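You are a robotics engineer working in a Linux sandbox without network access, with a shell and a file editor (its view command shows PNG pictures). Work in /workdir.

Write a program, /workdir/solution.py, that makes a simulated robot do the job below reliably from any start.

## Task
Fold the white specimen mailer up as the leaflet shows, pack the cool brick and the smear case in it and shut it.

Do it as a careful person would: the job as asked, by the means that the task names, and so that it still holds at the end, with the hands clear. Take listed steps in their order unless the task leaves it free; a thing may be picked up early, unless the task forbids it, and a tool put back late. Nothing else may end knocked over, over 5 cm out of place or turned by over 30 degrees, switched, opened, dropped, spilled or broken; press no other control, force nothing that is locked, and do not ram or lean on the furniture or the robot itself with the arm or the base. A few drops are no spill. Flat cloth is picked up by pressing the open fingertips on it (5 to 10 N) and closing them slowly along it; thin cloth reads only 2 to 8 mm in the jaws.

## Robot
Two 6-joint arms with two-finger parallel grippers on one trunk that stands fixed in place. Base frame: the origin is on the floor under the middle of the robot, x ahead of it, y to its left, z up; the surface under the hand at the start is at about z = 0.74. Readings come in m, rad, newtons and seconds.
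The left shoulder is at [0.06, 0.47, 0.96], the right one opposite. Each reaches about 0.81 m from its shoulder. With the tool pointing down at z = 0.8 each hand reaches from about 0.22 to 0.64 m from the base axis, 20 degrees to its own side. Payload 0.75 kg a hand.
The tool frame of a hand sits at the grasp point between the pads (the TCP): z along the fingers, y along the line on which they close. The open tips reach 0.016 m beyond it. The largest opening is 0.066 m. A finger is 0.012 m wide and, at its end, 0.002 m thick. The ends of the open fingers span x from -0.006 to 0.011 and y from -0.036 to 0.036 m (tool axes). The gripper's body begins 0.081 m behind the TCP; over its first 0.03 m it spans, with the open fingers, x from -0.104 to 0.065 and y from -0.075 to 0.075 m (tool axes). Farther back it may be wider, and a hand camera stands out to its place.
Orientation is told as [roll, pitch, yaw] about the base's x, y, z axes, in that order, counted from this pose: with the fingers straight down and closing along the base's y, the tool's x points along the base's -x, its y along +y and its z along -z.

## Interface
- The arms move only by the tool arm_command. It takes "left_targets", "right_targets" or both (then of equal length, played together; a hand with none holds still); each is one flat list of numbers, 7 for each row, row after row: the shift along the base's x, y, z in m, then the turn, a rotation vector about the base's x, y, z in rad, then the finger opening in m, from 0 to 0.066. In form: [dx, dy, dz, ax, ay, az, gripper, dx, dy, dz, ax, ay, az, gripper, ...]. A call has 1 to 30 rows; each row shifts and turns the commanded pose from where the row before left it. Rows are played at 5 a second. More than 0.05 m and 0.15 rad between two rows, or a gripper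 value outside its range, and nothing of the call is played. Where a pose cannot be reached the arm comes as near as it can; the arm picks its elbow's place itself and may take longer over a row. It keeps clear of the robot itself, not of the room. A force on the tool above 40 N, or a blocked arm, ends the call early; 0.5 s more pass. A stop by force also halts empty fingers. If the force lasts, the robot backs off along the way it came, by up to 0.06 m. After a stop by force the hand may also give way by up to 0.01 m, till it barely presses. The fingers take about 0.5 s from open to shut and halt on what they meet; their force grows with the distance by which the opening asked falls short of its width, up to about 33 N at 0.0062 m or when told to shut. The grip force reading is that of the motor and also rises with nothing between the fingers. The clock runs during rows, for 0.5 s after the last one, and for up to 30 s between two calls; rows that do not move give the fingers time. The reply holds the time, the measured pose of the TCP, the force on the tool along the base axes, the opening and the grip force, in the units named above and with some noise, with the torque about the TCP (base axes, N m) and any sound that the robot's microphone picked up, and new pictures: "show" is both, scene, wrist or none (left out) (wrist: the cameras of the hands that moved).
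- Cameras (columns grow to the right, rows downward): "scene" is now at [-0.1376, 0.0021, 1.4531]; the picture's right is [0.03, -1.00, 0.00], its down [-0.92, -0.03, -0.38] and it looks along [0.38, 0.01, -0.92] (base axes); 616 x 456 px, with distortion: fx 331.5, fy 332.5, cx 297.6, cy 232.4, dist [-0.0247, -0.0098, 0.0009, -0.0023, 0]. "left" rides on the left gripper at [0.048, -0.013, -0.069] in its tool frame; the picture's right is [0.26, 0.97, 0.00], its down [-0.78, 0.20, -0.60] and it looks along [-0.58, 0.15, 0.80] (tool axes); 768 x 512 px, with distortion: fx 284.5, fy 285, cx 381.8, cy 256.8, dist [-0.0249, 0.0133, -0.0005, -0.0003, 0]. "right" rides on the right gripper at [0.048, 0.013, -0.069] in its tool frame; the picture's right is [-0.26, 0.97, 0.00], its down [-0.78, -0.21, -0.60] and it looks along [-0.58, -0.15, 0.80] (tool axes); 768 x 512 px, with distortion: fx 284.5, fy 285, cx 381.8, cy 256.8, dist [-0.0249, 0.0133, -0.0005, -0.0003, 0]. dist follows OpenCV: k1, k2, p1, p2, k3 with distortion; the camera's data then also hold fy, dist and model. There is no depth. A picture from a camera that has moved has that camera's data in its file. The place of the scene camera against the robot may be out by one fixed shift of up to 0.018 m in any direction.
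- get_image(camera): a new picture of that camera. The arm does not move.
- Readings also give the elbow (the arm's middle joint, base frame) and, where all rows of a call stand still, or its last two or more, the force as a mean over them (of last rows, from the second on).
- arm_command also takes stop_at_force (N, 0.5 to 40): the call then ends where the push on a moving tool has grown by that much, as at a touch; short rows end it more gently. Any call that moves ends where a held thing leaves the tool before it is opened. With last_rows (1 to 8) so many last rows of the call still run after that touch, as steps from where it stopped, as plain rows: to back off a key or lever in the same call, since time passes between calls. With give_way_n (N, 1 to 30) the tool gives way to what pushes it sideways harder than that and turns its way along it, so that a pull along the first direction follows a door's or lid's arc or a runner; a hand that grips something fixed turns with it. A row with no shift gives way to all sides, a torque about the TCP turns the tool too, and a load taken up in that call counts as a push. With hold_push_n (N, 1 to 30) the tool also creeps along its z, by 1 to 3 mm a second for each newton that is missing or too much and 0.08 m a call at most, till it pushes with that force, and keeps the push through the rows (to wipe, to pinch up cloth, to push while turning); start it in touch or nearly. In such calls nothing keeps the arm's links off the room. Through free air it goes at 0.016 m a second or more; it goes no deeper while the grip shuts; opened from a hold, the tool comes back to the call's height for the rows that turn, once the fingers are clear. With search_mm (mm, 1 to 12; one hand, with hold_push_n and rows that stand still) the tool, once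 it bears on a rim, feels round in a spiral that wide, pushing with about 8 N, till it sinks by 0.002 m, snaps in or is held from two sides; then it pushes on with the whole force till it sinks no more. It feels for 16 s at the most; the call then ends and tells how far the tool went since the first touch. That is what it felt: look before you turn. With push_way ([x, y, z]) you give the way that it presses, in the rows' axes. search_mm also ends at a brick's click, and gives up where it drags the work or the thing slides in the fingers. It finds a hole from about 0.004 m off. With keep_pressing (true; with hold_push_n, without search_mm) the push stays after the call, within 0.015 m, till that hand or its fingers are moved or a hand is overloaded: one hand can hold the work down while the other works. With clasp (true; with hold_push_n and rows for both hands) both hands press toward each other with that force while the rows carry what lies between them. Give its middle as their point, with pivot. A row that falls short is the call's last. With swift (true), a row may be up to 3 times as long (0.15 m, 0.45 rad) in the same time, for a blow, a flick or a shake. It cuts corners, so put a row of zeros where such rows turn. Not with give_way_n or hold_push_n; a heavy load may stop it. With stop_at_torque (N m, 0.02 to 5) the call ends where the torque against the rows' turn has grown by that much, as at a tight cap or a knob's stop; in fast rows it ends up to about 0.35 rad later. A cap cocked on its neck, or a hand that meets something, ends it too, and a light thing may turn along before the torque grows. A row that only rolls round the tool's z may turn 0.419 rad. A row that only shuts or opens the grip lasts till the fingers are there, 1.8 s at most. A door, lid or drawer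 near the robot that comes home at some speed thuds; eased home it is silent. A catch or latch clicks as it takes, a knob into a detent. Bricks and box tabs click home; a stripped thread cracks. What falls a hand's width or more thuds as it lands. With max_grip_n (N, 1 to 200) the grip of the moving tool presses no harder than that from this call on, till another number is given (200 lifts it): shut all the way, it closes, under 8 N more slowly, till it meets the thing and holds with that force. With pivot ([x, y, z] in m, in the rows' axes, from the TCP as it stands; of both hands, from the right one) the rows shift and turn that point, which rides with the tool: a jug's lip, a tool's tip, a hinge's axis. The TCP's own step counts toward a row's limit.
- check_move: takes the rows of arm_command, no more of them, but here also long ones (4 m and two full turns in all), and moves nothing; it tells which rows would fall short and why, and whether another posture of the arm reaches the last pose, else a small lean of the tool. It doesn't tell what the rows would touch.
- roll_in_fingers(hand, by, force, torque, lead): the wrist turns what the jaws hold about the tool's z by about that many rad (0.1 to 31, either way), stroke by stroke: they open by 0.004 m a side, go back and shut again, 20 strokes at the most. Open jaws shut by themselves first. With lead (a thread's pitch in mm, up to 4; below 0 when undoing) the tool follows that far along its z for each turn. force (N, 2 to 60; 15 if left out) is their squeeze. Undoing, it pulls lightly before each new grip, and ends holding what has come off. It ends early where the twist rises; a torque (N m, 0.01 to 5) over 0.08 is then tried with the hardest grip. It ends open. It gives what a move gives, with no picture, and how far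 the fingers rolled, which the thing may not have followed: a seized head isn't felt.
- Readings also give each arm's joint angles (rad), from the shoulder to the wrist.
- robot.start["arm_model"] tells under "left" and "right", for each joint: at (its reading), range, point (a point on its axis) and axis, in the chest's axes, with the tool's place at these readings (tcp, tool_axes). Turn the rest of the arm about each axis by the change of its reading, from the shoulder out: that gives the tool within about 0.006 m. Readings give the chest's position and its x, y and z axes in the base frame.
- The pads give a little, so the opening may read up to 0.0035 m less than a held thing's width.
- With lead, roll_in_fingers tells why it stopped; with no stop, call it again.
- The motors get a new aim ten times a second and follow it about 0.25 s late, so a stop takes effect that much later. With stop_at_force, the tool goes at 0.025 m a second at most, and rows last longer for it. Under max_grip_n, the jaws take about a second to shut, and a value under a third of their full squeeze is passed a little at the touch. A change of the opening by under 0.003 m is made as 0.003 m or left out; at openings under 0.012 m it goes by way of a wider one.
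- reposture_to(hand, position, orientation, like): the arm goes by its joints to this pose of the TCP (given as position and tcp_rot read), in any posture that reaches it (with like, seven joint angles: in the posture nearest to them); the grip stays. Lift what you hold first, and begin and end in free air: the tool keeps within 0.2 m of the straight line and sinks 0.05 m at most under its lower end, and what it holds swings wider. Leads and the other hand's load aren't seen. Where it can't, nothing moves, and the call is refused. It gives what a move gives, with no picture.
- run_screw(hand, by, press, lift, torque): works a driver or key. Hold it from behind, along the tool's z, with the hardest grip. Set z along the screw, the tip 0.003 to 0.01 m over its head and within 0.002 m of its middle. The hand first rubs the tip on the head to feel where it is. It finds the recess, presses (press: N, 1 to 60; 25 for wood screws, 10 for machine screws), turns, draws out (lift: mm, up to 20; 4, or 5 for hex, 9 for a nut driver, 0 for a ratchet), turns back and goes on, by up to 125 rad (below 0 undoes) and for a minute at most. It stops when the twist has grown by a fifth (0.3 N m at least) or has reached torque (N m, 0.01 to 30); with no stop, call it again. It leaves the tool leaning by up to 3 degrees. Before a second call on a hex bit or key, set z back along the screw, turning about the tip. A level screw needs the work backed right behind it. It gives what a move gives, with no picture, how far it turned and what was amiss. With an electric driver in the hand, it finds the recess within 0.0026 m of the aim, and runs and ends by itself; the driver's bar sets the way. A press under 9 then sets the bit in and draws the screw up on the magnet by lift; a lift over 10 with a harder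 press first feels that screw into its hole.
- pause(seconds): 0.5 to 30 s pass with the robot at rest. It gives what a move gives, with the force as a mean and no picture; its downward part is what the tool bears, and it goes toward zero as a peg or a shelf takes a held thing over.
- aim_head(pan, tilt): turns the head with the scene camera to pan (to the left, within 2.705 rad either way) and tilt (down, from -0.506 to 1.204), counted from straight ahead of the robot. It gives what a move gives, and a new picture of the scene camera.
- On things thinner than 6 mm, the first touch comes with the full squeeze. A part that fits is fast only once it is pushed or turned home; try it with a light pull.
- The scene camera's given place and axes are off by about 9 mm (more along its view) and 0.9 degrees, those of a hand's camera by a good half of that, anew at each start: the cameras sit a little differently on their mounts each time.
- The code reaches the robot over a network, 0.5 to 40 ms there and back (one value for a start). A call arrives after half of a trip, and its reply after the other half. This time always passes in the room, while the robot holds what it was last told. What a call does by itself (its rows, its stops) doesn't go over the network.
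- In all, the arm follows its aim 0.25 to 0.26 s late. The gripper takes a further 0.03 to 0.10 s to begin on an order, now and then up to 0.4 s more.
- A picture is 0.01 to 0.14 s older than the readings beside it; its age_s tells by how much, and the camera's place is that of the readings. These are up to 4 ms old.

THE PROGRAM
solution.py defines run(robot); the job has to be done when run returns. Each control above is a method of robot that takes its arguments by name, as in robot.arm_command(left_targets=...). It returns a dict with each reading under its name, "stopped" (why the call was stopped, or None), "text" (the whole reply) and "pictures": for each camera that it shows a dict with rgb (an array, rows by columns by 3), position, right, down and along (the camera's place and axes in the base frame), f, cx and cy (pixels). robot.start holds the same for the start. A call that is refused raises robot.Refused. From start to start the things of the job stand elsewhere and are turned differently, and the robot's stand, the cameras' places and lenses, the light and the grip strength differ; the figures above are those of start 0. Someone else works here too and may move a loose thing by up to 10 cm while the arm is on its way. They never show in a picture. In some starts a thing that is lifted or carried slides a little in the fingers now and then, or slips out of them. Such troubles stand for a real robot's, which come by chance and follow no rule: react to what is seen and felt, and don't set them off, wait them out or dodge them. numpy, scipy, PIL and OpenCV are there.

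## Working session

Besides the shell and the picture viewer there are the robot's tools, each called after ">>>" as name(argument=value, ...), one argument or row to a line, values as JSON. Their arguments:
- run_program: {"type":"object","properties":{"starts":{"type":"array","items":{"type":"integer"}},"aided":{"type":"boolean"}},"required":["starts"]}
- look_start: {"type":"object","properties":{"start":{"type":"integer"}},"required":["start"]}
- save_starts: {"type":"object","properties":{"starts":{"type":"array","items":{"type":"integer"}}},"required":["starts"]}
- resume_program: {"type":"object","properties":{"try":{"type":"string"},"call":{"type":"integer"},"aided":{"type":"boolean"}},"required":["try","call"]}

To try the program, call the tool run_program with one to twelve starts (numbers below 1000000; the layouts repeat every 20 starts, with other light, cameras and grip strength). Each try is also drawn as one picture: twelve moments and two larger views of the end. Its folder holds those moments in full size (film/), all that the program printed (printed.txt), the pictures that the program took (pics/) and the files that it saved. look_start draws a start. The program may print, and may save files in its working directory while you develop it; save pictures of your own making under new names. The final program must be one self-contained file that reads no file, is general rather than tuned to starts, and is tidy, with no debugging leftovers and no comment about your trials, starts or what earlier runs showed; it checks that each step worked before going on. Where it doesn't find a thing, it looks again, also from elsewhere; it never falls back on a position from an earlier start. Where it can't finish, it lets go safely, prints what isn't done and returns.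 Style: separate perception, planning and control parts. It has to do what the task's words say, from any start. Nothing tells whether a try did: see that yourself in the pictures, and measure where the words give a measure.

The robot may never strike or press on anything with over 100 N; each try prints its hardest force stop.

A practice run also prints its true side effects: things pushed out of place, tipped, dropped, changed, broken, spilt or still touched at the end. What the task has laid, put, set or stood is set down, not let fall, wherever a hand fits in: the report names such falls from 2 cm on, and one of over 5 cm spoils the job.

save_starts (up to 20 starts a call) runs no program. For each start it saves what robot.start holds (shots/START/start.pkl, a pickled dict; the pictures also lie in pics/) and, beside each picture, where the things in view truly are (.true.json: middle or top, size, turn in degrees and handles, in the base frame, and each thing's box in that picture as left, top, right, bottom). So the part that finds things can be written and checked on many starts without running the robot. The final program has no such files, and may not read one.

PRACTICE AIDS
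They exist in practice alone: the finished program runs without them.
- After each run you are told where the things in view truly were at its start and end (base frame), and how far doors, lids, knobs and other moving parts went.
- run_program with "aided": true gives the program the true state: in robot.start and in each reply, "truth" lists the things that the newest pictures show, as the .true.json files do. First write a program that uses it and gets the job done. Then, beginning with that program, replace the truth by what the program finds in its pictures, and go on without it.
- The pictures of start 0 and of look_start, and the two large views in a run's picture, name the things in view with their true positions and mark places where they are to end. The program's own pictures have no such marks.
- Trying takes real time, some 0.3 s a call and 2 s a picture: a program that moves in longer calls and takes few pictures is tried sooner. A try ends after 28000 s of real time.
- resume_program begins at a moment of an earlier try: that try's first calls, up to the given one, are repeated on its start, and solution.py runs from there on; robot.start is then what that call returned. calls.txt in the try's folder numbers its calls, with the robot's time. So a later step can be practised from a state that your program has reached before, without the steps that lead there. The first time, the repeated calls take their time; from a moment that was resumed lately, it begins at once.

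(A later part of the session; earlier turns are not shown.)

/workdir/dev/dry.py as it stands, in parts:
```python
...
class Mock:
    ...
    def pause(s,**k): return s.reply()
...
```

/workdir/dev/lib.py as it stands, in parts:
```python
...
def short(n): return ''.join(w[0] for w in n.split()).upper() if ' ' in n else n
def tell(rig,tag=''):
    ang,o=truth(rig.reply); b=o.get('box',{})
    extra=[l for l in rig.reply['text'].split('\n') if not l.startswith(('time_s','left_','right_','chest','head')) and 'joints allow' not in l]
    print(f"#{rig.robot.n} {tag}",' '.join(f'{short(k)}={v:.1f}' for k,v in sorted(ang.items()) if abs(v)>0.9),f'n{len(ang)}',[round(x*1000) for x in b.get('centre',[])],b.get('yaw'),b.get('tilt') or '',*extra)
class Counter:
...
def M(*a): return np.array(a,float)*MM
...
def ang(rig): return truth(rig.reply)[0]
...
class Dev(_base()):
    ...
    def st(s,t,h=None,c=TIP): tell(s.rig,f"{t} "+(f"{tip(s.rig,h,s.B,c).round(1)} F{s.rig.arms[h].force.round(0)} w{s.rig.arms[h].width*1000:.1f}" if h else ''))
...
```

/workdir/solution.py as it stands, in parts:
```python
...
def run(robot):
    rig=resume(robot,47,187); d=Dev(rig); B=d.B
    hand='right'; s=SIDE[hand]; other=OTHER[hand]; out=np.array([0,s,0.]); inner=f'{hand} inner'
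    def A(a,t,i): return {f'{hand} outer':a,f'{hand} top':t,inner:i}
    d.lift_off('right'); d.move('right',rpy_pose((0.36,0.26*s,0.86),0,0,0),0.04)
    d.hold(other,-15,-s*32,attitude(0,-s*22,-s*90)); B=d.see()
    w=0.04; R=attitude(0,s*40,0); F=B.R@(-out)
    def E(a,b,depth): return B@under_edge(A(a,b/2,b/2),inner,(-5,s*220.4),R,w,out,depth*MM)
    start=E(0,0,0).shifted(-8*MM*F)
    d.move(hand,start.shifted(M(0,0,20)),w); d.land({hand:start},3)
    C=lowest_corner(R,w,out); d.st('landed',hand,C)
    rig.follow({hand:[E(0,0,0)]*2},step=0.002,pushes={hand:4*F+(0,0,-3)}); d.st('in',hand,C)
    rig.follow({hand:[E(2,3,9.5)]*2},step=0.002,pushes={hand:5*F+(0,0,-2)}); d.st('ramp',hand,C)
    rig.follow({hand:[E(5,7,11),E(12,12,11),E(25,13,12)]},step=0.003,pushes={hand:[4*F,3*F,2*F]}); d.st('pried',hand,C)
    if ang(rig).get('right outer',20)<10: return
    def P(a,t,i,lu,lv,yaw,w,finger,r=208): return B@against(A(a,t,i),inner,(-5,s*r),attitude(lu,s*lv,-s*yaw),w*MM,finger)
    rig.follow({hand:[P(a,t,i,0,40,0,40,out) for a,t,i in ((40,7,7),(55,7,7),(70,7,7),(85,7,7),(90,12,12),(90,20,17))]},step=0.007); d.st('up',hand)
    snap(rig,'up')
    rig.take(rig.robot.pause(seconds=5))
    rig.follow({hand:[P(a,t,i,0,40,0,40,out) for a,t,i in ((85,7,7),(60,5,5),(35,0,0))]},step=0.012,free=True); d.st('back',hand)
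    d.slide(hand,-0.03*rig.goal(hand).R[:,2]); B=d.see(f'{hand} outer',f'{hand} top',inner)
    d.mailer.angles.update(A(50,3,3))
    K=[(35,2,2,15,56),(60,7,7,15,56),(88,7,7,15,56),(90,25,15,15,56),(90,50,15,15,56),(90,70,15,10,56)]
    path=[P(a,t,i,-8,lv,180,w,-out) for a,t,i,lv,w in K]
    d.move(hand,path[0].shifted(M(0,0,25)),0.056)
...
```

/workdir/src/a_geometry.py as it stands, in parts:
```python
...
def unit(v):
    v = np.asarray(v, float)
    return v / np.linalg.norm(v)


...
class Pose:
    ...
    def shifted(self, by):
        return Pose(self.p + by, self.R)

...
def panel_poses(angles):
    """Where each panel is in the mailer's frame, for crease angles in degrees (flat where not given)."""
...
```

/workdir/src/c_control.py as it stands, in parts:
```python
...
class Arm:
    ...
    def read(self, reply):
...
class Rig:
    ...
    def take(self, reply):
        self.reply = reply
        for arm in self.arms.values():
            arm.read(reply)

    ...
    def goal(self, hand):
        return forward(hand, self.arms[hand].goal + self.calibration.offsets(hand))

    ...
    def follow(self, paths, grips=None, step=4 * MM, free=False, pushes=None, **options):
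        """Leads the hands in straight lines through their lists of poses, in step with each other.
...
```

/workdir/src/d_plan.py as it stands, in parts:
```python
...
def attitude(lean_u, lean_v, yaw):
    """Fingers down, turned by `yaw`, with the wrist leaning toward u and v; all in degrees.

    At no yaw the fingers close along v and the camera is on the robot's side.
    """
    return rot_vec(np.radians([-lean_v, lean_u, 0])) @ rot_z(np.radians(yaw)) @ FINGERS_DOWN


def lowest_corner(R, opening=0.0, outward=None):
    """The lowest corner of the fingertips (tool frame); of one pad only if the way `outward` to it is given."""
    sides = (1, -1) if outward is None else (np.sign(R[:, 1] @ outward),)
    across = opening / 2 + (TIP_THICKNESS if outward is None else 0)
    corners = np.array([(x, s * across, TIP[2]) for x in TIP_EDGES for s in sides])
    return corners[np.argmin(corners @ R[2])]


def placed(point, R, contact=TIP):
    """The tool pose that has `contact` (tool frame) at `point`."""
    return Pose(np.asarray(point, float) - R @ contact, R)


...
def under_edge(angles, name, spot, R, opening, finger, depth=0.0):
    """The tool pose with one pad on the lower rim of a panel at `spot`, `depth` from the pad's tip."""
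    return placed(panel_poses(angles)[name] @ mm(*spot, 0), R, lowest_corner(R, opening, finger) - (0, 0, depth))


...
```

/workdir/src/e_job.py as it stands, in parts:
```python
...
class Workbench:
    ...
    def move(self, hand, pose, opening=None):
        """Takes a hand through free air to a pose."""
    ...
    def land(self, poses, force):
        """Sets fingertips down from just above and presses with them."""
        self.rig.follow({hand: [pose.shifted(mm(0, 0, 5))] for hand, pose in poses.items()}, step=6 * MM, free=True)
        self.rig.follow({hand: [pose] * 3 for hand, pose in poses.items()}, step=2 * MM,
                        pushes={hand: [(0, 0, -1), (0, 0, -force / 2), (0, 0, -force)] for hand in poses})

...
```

>>> resume_program(
  try="runs/047_start12",
  call=187,
  aided=true,
)

```text
start 12: the program ran to its end; ended at 466 s after 12 calls; force stops 0; side effects: post box is still touched; picture: runs/049_start12/film.png
truly, at the start (base frame, m): white specimen mailer middle [0.336, 0.004, 0.741], turned -88.0 degrees; cool brick middle [0.305, 0.377, 0.748], turned -115.0 degrees; white specimen mailer inside top [0.34, 0.004, 0.743], turned -88.0 degrees; smear case middle [0.434, -0.285, 0.748], turned 118.0 degrees; white specimen mailer left inner wall middle [0.328, 0.195, 0.741], turned to 0.0 degrees (shut 90.0, open 0.0); white specimen mailer left wall top middle [0.329, 0.164, 0.741], turned to 0.0 degrees (shut 90.0, open 0.0); white specimen mailer left outer wall middle [0.331, 0.131, 0.741], turned to -0.0 degrees (shut 90.0, open 0.0); white specimen mailer left back ear middle [0.415, 0.127, 0.741], turned to 0.0 degrees (shut 90.0, open 0.0); white specimen mailer left front ear middle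 [0.247, 0.12, 0.741], turned to -0.0 degrees (shut 90.0, open 0.0); white specimen mailer left lid wing middle [0.502, 0.119, 0.741], turned to 0.0 degrees (shut 90.0, open 0.0); white specimen mailer right front ear middle [0.257, -0.119, 0.741], turned to -0.0 degrees (shut 90.0, open 0.0); white specimen mailer back wall middle [0.421, 0.007, 0.741], turned to -0.0 degrees (shut 90.0, open 0.0); white specimen mailer right outer wall middle [0.341, -0.123, 0.741], turned to -0.0 degrees (shut 90.0, open 0.0); white specimen mailer front wall middle [0.251, 0.0, 0.741], turned to 0.0 degrees (shut 90.0, open 0.0); white specimen mailer right wall top middle [0.342, -0.156, 0.741], turned to 0.0 degrees (shut 90.0, open 0.0); white specimen mailer right inner wall middle [0.344, -0.188, 0.741], turned to 0.0 degrees (shut 90.0, open 0.0)
truly, at the end (base frame, m): white specimen mailer middle [0.398, 0.007, 0.741], turned -88.0 degrees; cool brick middle [0.305, 0.377, 0.748], turned -115.0 degrees; white specimen mailer inside top [0.402, 0.007, 0.743], turned -88.0 degrees; smear case middle [0.363, -0.47, 0.748], turned -180.0 degrees; white specimen mailer left front ear middle [0.356, 0.098, 0.774], turned to 94.3 degrees (shut 90.0, open 0.0); white specimen mailer front wall middle [0.335, 0.004, 0.769], turned to 76.6 degrees (shut 90.0, open 0.0); white specimen mailer left back ear middle [0.436, 0.101, 0.776], turned to 95.2 degrees (shut 90.0, open 0.0); white specimen mailer right inner wall middle [0.407, -0.185, 0.742], turned to 0.6 degrees (shut 90.0, open 0.0); white specimen mailer right wall top middle [0.405, -0.153, 0.742], turned to 0.6 degrees (shut 90.0, open 0.0); white specimen mailer left outer wall middle [0.393, 0.134, 0.742], turned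 to 0.0 degrees (shut 90.0, open 0.0); white specimen mailer back wall middle [0.464, 0.01, 0.769], turned to 71.7 degrees (shut 90.0, open 0.0); white specimen mailer right outer wall middle [0.404, -0.121, 0.742], turned to 0.0 degrees (shut 90.0, open 0.0); white specimen mailer right front ear middle [0.364, -0.089, 0.774], turned to 91.2 degrees (shut 90.0, open 0.0); white specimen mailer right back ear middle [0.444, -0.085, 0.776], turned to 93.4 degrees (shut 90.0, open 0.0); white specimen mailer left wall top middle [0.392, 0.167, 0.742], turned to 0.2 degrees (shut 90.0, open 0.0); white specimen mailer right lid wing middle [0.496, -0.097, 0.85], turned to -3.8 degrees (shut 90.0, open 0.0)
truly, parts that move: white specimen mailer left inner wall turns from 90 (shut) to 0 (open) degrees: 0 at the start, 0 to 0.2 on the way, 0.2 at the end; white specimen mailer left wall top turns from 90 (shut) to 0 (open) degrees: 0 at the start, 0 to 0.2 on the way, 0.2 at the end; white specimen mailer left outer wall turns from 90 (shut) to 0 (open) degrees: -0 at the start, -0 to -0 on the way, 0 at the end; white specimen mailer left back ear turns from 90 (shut) to 0 (open) degrees: 0 at the start, 0 to 95.2 on the way, 95.2 at the end; white specimen mailer left front ear turns from 90 (shut) to 0 (open) degrees: -0 at the start, -0 to 94.4 on the way, 94.3 at the end; white specimen mailer left lid wing turns from 90 (shut) to 0 (open) degrees: 0 at the start, 0 to 0 on the way, -0 at the end; white specimen mailer right front ear turns from 90 (shut) to 0 (open) degrees: -0 at the start, -0 to 91.2 on the way, 91.2 at the end; white specimen mailer back wall turns from 90 (shut) to 0 (open) degrees: -0 at the start, -0 to 71.7 on the way, 71.7 at the end
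box [400.   6.] 2.3
#196 landed [  -3.2 -228.3    1.4] F[-0. -1. 11.] w39.0 back=71.7 front=76.6 LBE=95.2 LFE=94.3 lid=1.1 RBE=93.4 RFE=91.2 n12 [399, 6, 741] -88.0 
#197 in [  -1.8 -225.1    1.8] F[ -7. -11.  12.] w39.8 back=71.7 front=76.6 LBE=95.2 LFE=94.3 lid=1.1 RBE=93.4 RFE=91.2 n12 [399, 6, 741] -88.0 
#198 ramp [  -1.  -218.8    1.8] F[ -3. -11.   8.] w40.2 back=71.7 front=76.6 LBE=95.2 LFE=94.3 lid=1.1 RBE=93.4 RFE=91.2 n12 [398, 7, 741] -88.0 
#199 pried [  -7.4 -188.7   55.3] F[ 0.  1. -4.] w39.8 back=71.7 front=76.6 LBE=95.2 LFE=94.3 RBE=93.4 RFE=91.2 RW=-3.8 n12 [398, 7, 741] -88.0
```

```bash
cd /workdir; grep -l "22[0-9]" runs/0[0-3]*/solution.py | tr '\n' ' '; f=$(grep -l "220" runs/0[0-3]*/solution.py | tail -1); echo $f; cat $f | cut -c1-260; cut -c1-200 $(dirname $f)/printed.txt
```

```text
runs/007_start12/solution.py runs/008_start12/solution.py runs/009_start12/solution.py runs/010_start12/solution.py runs/011_start12/solution.py runs/011_start12/solution.py
exec(open('/workdir/dev/lib.py').read())
def run(robot):
    rig,kw=load(robot,'/workdir/runs/006_start12/s0.pkl'); B=kw['blank']
    W=0.03; C=M(4,-16,16.5)
    L=lambda *p: B@hand_pose(M(*p),-90,20)
    R=lambda *p: B@hand_pose(M(*p),90,5,-90,C)
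    rig.travel({'left':L(0,30,60),'right':R(0,-226,60)},{'right':W})
    rig.follow({'left':[L(0,30,22)],'right':[R(0,-226,20)]},step=0.01,free=True)
    rig.follow({'left':[L(0,30,10)],'right':[R(0,-226,8)]},step=0.004,free=True)
    rig.look('scene')
    for zl,z in ((7,5),(4,3),(2,2),(1,1),(1,0)):
        rig.follow({'left':[L(0,30,zl)],'right':[R(0,-226,z)]},step=0.002)
        print(z,tip(rig,'left',B),rig.arms['left'].force,tip(rig,'right',B,C),rig.arms['right'].force)
    for v,z in ((-224,.5),(-222,.5),(-220,.5),(-218,.5),(-216,.5),(-216,2),(-216,4),(-216,6),(-216,9),(-215,14),(-212,24),(-205,36),(-195,46)):
        rig.follow({'right':[R(0,v,z)]},step=0.002)
        tell(rig,f"{v},{z} {tip(rig,'right',B,C)} {rig.arms['right'].force} {rig.arms['left'].force}")
        if z in (9,): snap(rig,'up',('scene','right'))
    snap(rig,'up',('scene','right'))
    rig.follow({'right':[R(0,-240,50)]},step=0.01)
    tell(rig,'released')
5 [-0.64 30.77  5.96] [-1.8  3.5  2.1] [   1.49 -223.69    5.27] [-1.4 -1.8  1.2]
3 [ 0.38 29.18  5.08] [-3.7  4.3  4.3] [   0.01 -224.74    2.46] [ 0.1 -0.1  0.6]
2 [ 0.98 28.39  4.8 ] [0.1 1.9 7.5] [  -0.26 -226.67    1.5 ] [0.7 0.7 1.8]
1 [ 1.   28.41  4.79] [-0.5  1.4  7.7] [   1.33 -226.96    0.44] [-3.2 -1.9  0.2]
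0 [ 1.09 28.41  4.69] [-0.6  1.1  8.6] [   2.09 -226.53    0.15] [ 1.2  0.9 11.9]
#59 -224,0.5 [   1.76 -225.73    0.43] [-0.9 -2.2  2.3] [-2.   2.9 10.3]  n12 [337, 3, 741] -88.0 
#60 -222,0.5 [   1.8  -222.82    0.51] [-3.7 -2.7  1.9] [-0.2  2.  10.2]  n12 [337, 3, 741] -88.0 
#61 -220,0.5 [   1.58 -222.25    0.42] [-2.8 -4.   2.4] [-0.9  2.5  9.8]  n12 [337, 3, 741] -88.0 
#62 -218,0.5 [   1.63 -222.07    0.4 ] [-4.3 -6.4  4.3] [-0.9  1.4  9.2]  n12 [337, 3, 741] -88.0 
#63 -216,0.5 [   2.59 -221.76    0.28] [-4.7 -8.8 14.3] [-0.2  1.9 10.1]  n12 [337, 3, 741] -87.0 
#64 -216,2 [   4.32 -220.37    0.87] [ 1.1 -4.1 -1.6] [-1.1  1.5  8.7]  n12 [338, 4, 741] -87.0 
#65 -216,4 [   2.86 -220.66    3.65] [ 5.   1.5 -2.5] [-2.   2.8 10.6] RO=1 n12 [338, 4, 741] -87.0 
#66 -216,6 [   2.44 -220.6     4.99] [ 0.5 -2.7 -3. ] [-0.1  2.  10.4] RO=2 n12 [337, 4, 741] -87.0 
#67 -216,9 [   2.64 -220.39    8.74] [ 1.7 -1.6 -2.1] [ 0.  2. 10.] RO=3 RT=1 n12 [338, 4, 741] -87.0 
#70 -215,14 [   2.62 -219.99   13.32] [ 0.5 -2.8 -3.9] [-1.3  3.3 10.4] RI=2 RO=4 RT=2 n12 [338, 4, 741] -87.0 
#71 -212,24 [   3.34 -218.01   22.85] [ 0.4 -2.5 -3.5] [-1.   2.1 10.3] RI=4 RO=6 RT=5 n12 [338, 4, 741] -87.0 
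#72 -205,36 [   3.5  -214.13   35.05] [-0.4 -5.4 -2.2] [0.1 2.6 9.9] RI=9 RO=8 RT=9 n12 [338, 4, 741] -87.0 
#73 -195,46 [  -1.23 -194.89   47.97] [ 1.1  0.7 -3.5] [-0.5  1.4  8.3]  n12 [338, 4, 741] -87.0 
#76 released  n12 [338, 4, 741] -87.0 
```

```bash
cd /workdir; python3 - <<'EOF'
s=open('solution.py').read()
a=s.index("    w=0.04; R="); b=s.index("    def P(a,t")
s=s[:a]+'''    w=0.04; R=attitude(0,s*18,0); F=B.R@(-out); C=lowest_corner(R,w,out)
    def E(a,b): return B@under_edge(A(a,b/2,b/2),inner,(0,s*220.4),R,w,out)
    def push(a,b,P=4.5): return P*B.R@unit(M(0,s*98,0)-panel_poses(A(a,b/2,b/2))[inner]@M(0,s*220.4,0))
    start=E(0,0).shifted(-7*MM*F+M(0,0,1))
    d.move(hand,start.shifted(M(0,0,20)),w); d.land({hand:start},2); d.st('landed',hand,C)
    rig.follow({hand:[E(0,0).shifted(M(0,0,1))]*3},step=0.002,pushes={hand:6*F+(0,0,-2)}); d.st('in',hand,C)
    for arc in (((2,2),(5,6),(9,11)),((14,17),(20,22),(26,25))):
        rig.follow({hand:[E(*k) for k in arc]},step=0.003,pushes={hand:[push(*k) for k in arc]}); d.st('pried',hand,C)
    rig.take(rig.robot.pause(seconds=3))
    T=rig.goal(hand); rig.follow({hand:[T,T.shifted(-0.03*F)]},step=0.006,free=True); d.st('off',hand,C)
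    R=attitude(0,s*42,0); C=lowest_corner(R,w,out)
    def Lo(y,z): return B@placed(M(0,s*y,z),R,C)
    rig.follow({hand:[Lo(240,25),Lo(230,8)]},step=0.008,free=True)
    rig.follow({hand:[Lo(228,2)]},step=0.003,free=True); d.st('low',hand,C)
    rig.follow({hand:[Lo(205,2)]},step=0.003,pushes={hand:2*F}); d.st('under',hand,C)
    if ang(rig).get('right outer',20)<2: return
'''+s[b:]
s=s.replace("((40,7,7),(55,7,7)","((20,5,5),(40,7,7),(55,7,7)").replace("P(a,t,i,0,40,","P(a,t,i,0,42,")
open('solution.py','w').write(s)
EOF
python3 dev/dry.py 2>&1 | head -24
```

```text
  ! ['run:42'] right hand 6
dry ok 29 calls 0.4 s
```

>>> resume_program(
  try="runs/049_start12",
  call=187,
  aided=true,
)

```text
start 12: the program ran to its end; ended at 477 s after 17 calls; force stops 0; side effects: post box is still touched; post box right inner is still touched; picture: runs/050_start12/film.png
truly, at the start (base frame, m): white specimen mailer middle [0.336, 0.004, 0.741], turned -88.0 degrees; cool brick middle [0.305, 0.377, 0.748], turned -115.0 degrees; white specimen mailer inside top [0.34, 0.004, 0.743], turned -88.0 degrees; smear case middle [0.434, -0.285, 0.748], turned 118.0 degrees; white specimen mailer left inner wall middle [0.328, 0.195, 0.741], turned to 0.0 degrees (shut 90.0, open 0.0); white specimen mailer left wall top middle [0.329, 0.164, 0.741], turned to 0.0 degrees (shut 90.0, open 0.0); white specimen mailer left outer wall middle [0.331, 0.131, 0.741], turned to -0.0 degrees (shut 90.0, open 0.0); white specimen mailer left back ear middle [0.415, 0.127, 0.741], turned to 0.0 degrees (shut 90.0, open 0.0); white specimen mailer left front ear middle [0.247, 0.12, 0.741], turned to -0.0 degrees (shut 90.0, open 0.0); white specimen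 mailer left lid wing middle [0.502, 0.119, 0.741], turned to 0.0 degrees (shut 90.0, open 0.0); white specimen mailer right front ear middle [0.257, -0.119, 0.741], turned to -0.0 degrees (shut 90.0, open 0.0); white specimen mailer back wall middle [0.421, 0.007, 0.741], turned to -0.0 degrees (shut 90.0, open 0.0); white specimen mailer right outer wall middle [0.341, -0.123, 0.741], turned to -0.0 degrees (shut 90.0, open 0.0); white specimen mailer front wall middle [0.251, 0.0, 0.741], turned to 0.0 degrees (shut 90.0, open 0.0); white specimen mailer right wall top middle [0.342, -0.156, 0.741], turned to 0.0 degrees (shut 90.0, open 0.0); white specimen mailer right inner wall middle [0.344, -0.188, 0.741], turned to 0.0 degrees (shut 90.0, open 0.0)
truly, at the end (base frame, m): white specimen mailer middle [0.399, 0.007, 0.741], turned -87.0 degrees; cool brick middle [0.305, 0.377, 0.748], turned -115.0 degrees; white specimen mailer inside top [0.403, 0.007, 0.743], turned -87.0 degrees; smear case middle [0.363, -0.47, 0.748], turned -180.0 degrees; white specimen mailer right inner wall middle [0.407, -0.184, 0.742], turned to 0.0 degrees (shut 90.0, open 0.0); white specimen mailer left front ear middle [0.356, 0.098, 0.774], turned to 94.3 degrees (shut 90.0, open 0.0); white specimen mailer right wall top middle [0.406, -0.152, 0.742], turned to -0.2 degrees (shut 90.0, open 0.0); white specimen mailer front wall middle [0.335, 0.004, 0.769], turned to 76.6 degrees (shut 90.0, open 0.0); white specimen mailer left back ear middle [0.436, 0.102, 0.776], turned to 95.1 degrees (shut 90.0, open 0.0); white specimen mailer left outer wall middle [0.393, 0.135, 0.742], turned to 0.0 degrees (shut 90.0, open 0.0); white specimen mailer right outer wall middle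 [0.404, -0.12, 0.742], turned to 0.1 degrees (shut 90.0, open 0.0); white specimen mailer back wall middle [0.464, 0.01, 0.769], turned to 71.7 degrees (shut 90.0, open 0.0); white specimen mailer left wall top middle [0.391, 0.167, 0.742], turned to 0.2 degrees (shut 90.0, open 0.0); white specimen mailer right back ear middle [0.444, -0.084, 0.776], turned to 93.4 degrees (shut 90.0, open 0.0); white specimen mailer right front ear middle [0.364, -0.089, 0.774], turned to 91.2 degrees (shut 90.0, open 0.0); white specimen mailer lid middle [0.49, 0.011, 0.849], turned to 1.0 degrees (shut 90.0, open 0.0)
truly, parts that move: white specimen mailer left inner wall turns from 90 (shut) to 0 (open) degrees: 0 at the start, 0 to 0.2 on the way, 0.2 at the end; white specimen mailer left wall top turns from 90 (shut) to 0 (open) degrees: 0 at the start, 0 to 0.2 on the way, 0.2 at the end; white specimen mailer left outer wall turns from 90 (shut) to 0 (open) degrees: -0 at the start, -0 to -0 on the way, 0 at the end; white specimen mailer left back ear turns from 90 (shut) to 0 (open) degrees: 0 at the start, 0 to 95.2 on the way, 95.1 at the end; white specimen mailer left front ear turns from 90 (shut) to 0 (open) degrees: -0 at the start, -0 to 94.4 on the way, 94.3 at the end; white specimen mailer left lid wing turns from 90 (shut) to 0 (open) degrees: 0 at the start, 0 to 0 on the way, -0 at the end; white specimen mailer right front ear turns from 90 (shut) to 0 (open) degrees: -0 at the start, -0 to 91.2 on the way, 91.2 at the end; white specimen mailer back wall turns from 90 (shut) to 0 (open) degrees: -0 at the start, -0 to 71.7 on the way, 71.7 at the end
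box [400.1   6. ] 2.1
#196 landed [   0.1 -227.7    1.1] F[-4. -3.  9.] w40.2 back=71.7 front=76.6 LBE=95.2 LFE=94.3 lid=1.1 RBE=93.4 RFE=91.2 n12 [399, 6, 741] -88.0 
#197 in [  -1.4 -218.9    1.1] F[ -4. -10.   6.] w41.0 back=71.7 front=76.6 LBE=95.2 LFE=94.3 lid=1.1 RBE=93.4 RFE=91.2 n12 [398, 6, 741] -88.0 
#198 pried [  -1.5 -214.8   31.1] F[ 2. -4. -3.] w40.6 back=71.7 front=76.6 LBE=95.2 LFE=94.3 lid=1.1 RBE=93.4 RFE=91.2 RI=6.5 RO=7.8 RT=7.1 n12 [399, 6, 741] -88.0 
#199 pried [  -8.6 -185.7   73.8] F[ 0.  1. -3.] w39.8 back=71.7 front=76.6 LBE=95.2 LFE=94.3 RBE=93.4 RFE=91.2 RW=-3.8 n12 [398, 6, 741] -88.0 
#201 off [  -1.2 -223.6   73.8] F[ 4.  2. -1.] w39.8 back=71.7 front=76.6 LBE=95.2 LFE=94.3 RBE=93.4 RFE=91.2 RW=-3.8 n12 [398, 6, 741] -88.0 
#203 low [   0.3 -229.     1.7] F[-6. -4.  7.] w39.8 back=71.7 front=76.6 LBE=95.2 LFE=94.3 lid=1.1 RBE=93.4 RFE=91.2 n12 [398, 6, 741] -88.0 
#204 under [  10.8 -218.     2.2] F[ -5. -12.   7.] w40.6 back=71.7 front=76.6 LBE=95.1 LFE=94.3 lid=1.0 RBE=93.4 RFE=91.2 n12 [399, 7, 741] -87.0
```

```bash
cd /workdir; python3 - <<'EOF'
s=open('solution.py').read()
a=s.index("    for arc in (((2,2)"); b=s.index("    rig.take(rig.robot.pause(seconds=3))")
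s=s[:a]+'''    for arc in (((2,3),(4,9),(6,16)),((5,24),(3,32)),((1,40),),((0,48),),((0,56),),((0,64),)):
        rig.follow({hand:[E(*k) for k in arc]},step=0.003,pushes={hand:[push(*k,7) for k in arc]}); d.st(arc[-1],hand,C)
'''+s[b:]
open('solution.py','w').write(s)
s=open('dev/lib.py').read()
s=s.replace("for k,v in sorted(ang.items()) if abs(v)>0.9)","for k,v in sorted(ang.items()) if abs(v-LAST.get(k,0))>0.7)").replace("def tell(rig,tag=''):","LAST={}\ndef tell(rig,tag=''):")
s=s.replace("b.get('tilt') or '',*extra)","b.get('tilt') or '',*extra); LAST.update({k:v for k,v in ang.items() if abs(v-LAST.get(k,0))>0.7})")
open('dev/lib.py','w').write(s)
EOF
python3 dev/dry.py 2>&1 | head -24
```

```text
  ! ['run:42'] right hand 6
dry ok 33 calls 0.5 s
```

>>> resume_program(
  try="runs/049_start12",
  call=187,
  aided=true,
)

```text
start 12: the program ran to its end; ended at 478 s after 21 calls; force stops 0; side effects: post box is still touched; picture: runs/051_start12/film.png
truly, at the start (base frame, m): white specimen mailer middle [0.336, 0.004, 0.741], turned -88.0 degrees; cool brick middle [0.305, 0.377, 0.748], turned -115.0 degrees; white specimen mailer inside top [0.34, 0.004, 0.743], turned -88.0 degrees; smear case middle [0.434, -0.285, 0.748], turned 118.0 degrees; white specimen mailer left inner wall middle [0.328, 0.195, 0.741], turned to 0.0 degrees (shut 90.0, open 0.0); white specimen mailer left wall top middle [0.329, 0.164, 0.741], turned to 0.0 degrees (shut 90.0, open 0.0); white specimen mailer left outer wall middle [0.331, 0.131, 0.741], turned to -0.0 degrees (shut 90.0, open 0.0); white specimen mailer left back ear middle [0.415, 0.127, 0.741], turned to 0.0 degrees (shut 90.0, open 0.0); white specimen mailer left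 front ear middle [0.247, 0.12, 0.741], turned to -0.0 degrees (shut 90.0, open 0.0); white specimen mailer left lid wing middle [0.502, 0.119, 0.741], turned to 0.0 degrees (shut 90.0, open 0.0); white specimen mailer right front ear middle [0.257, -0.119, 0.741], turned to -0.0 degrees (shut 90.0, open 0.0); white specimen mailer back wall middle [0.421, 0.007, 0.741], turned to -0.0 degrees (shut 90.0, open 0.0); white specimen mailer right outer wall middle [0.341, -0.123, 0.741], turned to -0.0 degrees (shut 90.0, open 0.0); white specimen mailer front wall middle [0.251, 0.0, 0.741], turned to 0.0 degrees (shut 90.0, open 0.0); white specimen mailer right wall top middle [0.342, -0.156, 0.741], turned to 0.0 degrees (shut 90.0, open 0.0); white specimen mailer right inner wall middle [0.344, -0.188, 0.741], turned to 0.0 degrees (shut 90.0, open 0.0)
truly, at the end (base frame, m): white specimen mailer middle [0.398, 0.007, 0.741], turned -88.0 degrees; cool brick middle [0.305, 0.377, 0.748], turned -115.0 degrees; white specimen mailer inside top [0.402, 0.007, 0.743], turned -88.0 degrees; smear case middle [0.363, -0.47, 0.748], turned -180.0 degrees; white specimen mailer right inner wall middle [0.406, -0.182, 0.754], turned to 3.6 degrees (shut 90.0, open 0.0); white specimen mailer right wall top middle [0.405, -0.153, 0.743], turned to 18.5 degrees (shut 90.0, open 0.0); white specimen mailer left front ear middle [0.356, 0.098, 0.774], turned to 94.3 degrees (shut 90.0, open 0.0); white specimen mailer front wall middle [0.335, 0.004, 0.769], turned to 76.6 degrees (shut 90.0, open 0.0); white specimen mailer right outer wall middle [0.403, -0.121, 0.741], turned to -0.0 degrees (shut 90.0, open 0.0); white specimen mailer left back ear middle [0.436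, 0.101, 0.776], turned to 95.2 degrees (shut 90.0, open 0.0); white specimen mailer left outer wall middle [0.393, 0.134, 0.742], turned to 0.0 degrees (shut 90.0, open 0.0); white specimen mailer back wall middle [0.464, 0.01, 0.769], turned to 71.7 degrees (shut 90.0, open 0.0); white specimen mailer right front ear middle [0.363, -0.089, 0.774], turned to 91.2 degrees (shut 90.0, open 0.0); white specimen mailer right back ear middle [0.443, -0.085, 0.776], turned to 93.4 degrees (shut 90.0, open 0.0); white specimen mailer left wall top middle [0.392, 0.167, 0.742], turned to 0.2 degrees (shut 90.0, open 0.0); white specimen mailer lid middle [0.489, 0.011, 0.849], turned to 1.1 degrees (shut 90.0, open 0.0)
truly, parts that move: white specimen mailer left inner wall turns from 90 (shut) to 0 (open) degrees: 0 at the start, 0 to 0.2 on the way, 0.2 at the end; white specimen mailer left wall top turns from 90 (shut) to 0 (open) degrees: 0 at the start, 0 to 0.2 on the way, 0.2 at the end; white specimen mailer left outer wall turns from 90 (shut) to 0 (open) degrees: -0 at the start, -0 to -0 on the way, 0 at the end; white specimen mailer left back ear turns from 90 (shut) to 0 (open) degrees: 0 at the start, 0 to 95.2 on the way, 95.2 at the end; white specimen mailer left front ear turns from 90 (shut) to 0 (open) degrees: -0 at the start, -0 to 94.4 on the way, 94.3 at the end; white specimen mailer left lid wing turns from 90 (shut) to 0 (open) degrees: 0 at the start, 0 to 0 on the way, -0 at the end; white specimen mailer right front ear turns from 90 (shut) to 0 (open) degrees: -0 at the start, -0 to 91.2 on the way, 91.2 at the end; white specimen mailer back wall turns from 90 (shut) to 0 (open) degrees: -0 at the start, -0 to 71.7 on the way, 71.7 at the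 end
box [399.8   6.5] 2.4
#196 landed [  -1.3 -227.5    0.8] F[-2. -2.  9.] w39.8 back=71.7 front=76.6 LBE=95.2 LFE=94.3 lid=1.1 RBE=93.4 RFE=91.2 n12 [398, 6, 741] -88.0 
#197 in [  -1.4 -219.2    1. ] F[-2. -9.  6.] w41.0  n12 [398, 6, 741] -88.0 
#198 (6, 16) [  -1.5 -213.    30.4] F[ 1. -6. -3.] w41.0 RI=12.3 RO=2.3 RT=12.5 RW=-3.8 n12 [398, 7, 741] -88.0 
#199 (3, 32) [  -1.5 -205.6   40.3] F[ 2. -5. -2.] w40.6 RI=16.2 RO=0.4 RT=23.5 n12 [398, 7, 741] -88.0 
#200 (1, 40) [  -1.5 -202.4   43.3] F[ 0. -6. -0.] w40.6 RI=17.0 RT=27.5 n12 [398, 7, 741] -88.0 
#201 (0, 48) [  -1.7 -196.9   49.2] F[ 2. -5.  0.] w40.6 RT=34.2 n12 [398, 7, 741] -88.0 
#202 (0, 56) [  -1.8 -189.5   54.7] F[ 1. -5.  2.] w40.6 RI=18.6 RT=42.1 n12 [398, 7, 741] -88.0 
#203 (0, 64) [ -13.3 -169.6   60. ] F[-2. -0. -1.] w39.8 RI=3.6 RT=18.5 n12 [398, 7, 741] -88.0 
#205 off [  -2.  -217.3   55.3] F[ 3.  2. -2.] w39.8  n12 [398, 7, 741] -88.0 
#207 low [   0.2 -227.1    1.8] F[-4. -4.  6.] w39.8  n12 [398, 7, 741] -88.0 
#208 under [  -1.9 -201.     3.4] F[-3. -1.  2.] w39.8  n12 [398, 7, 741] -88.0
```

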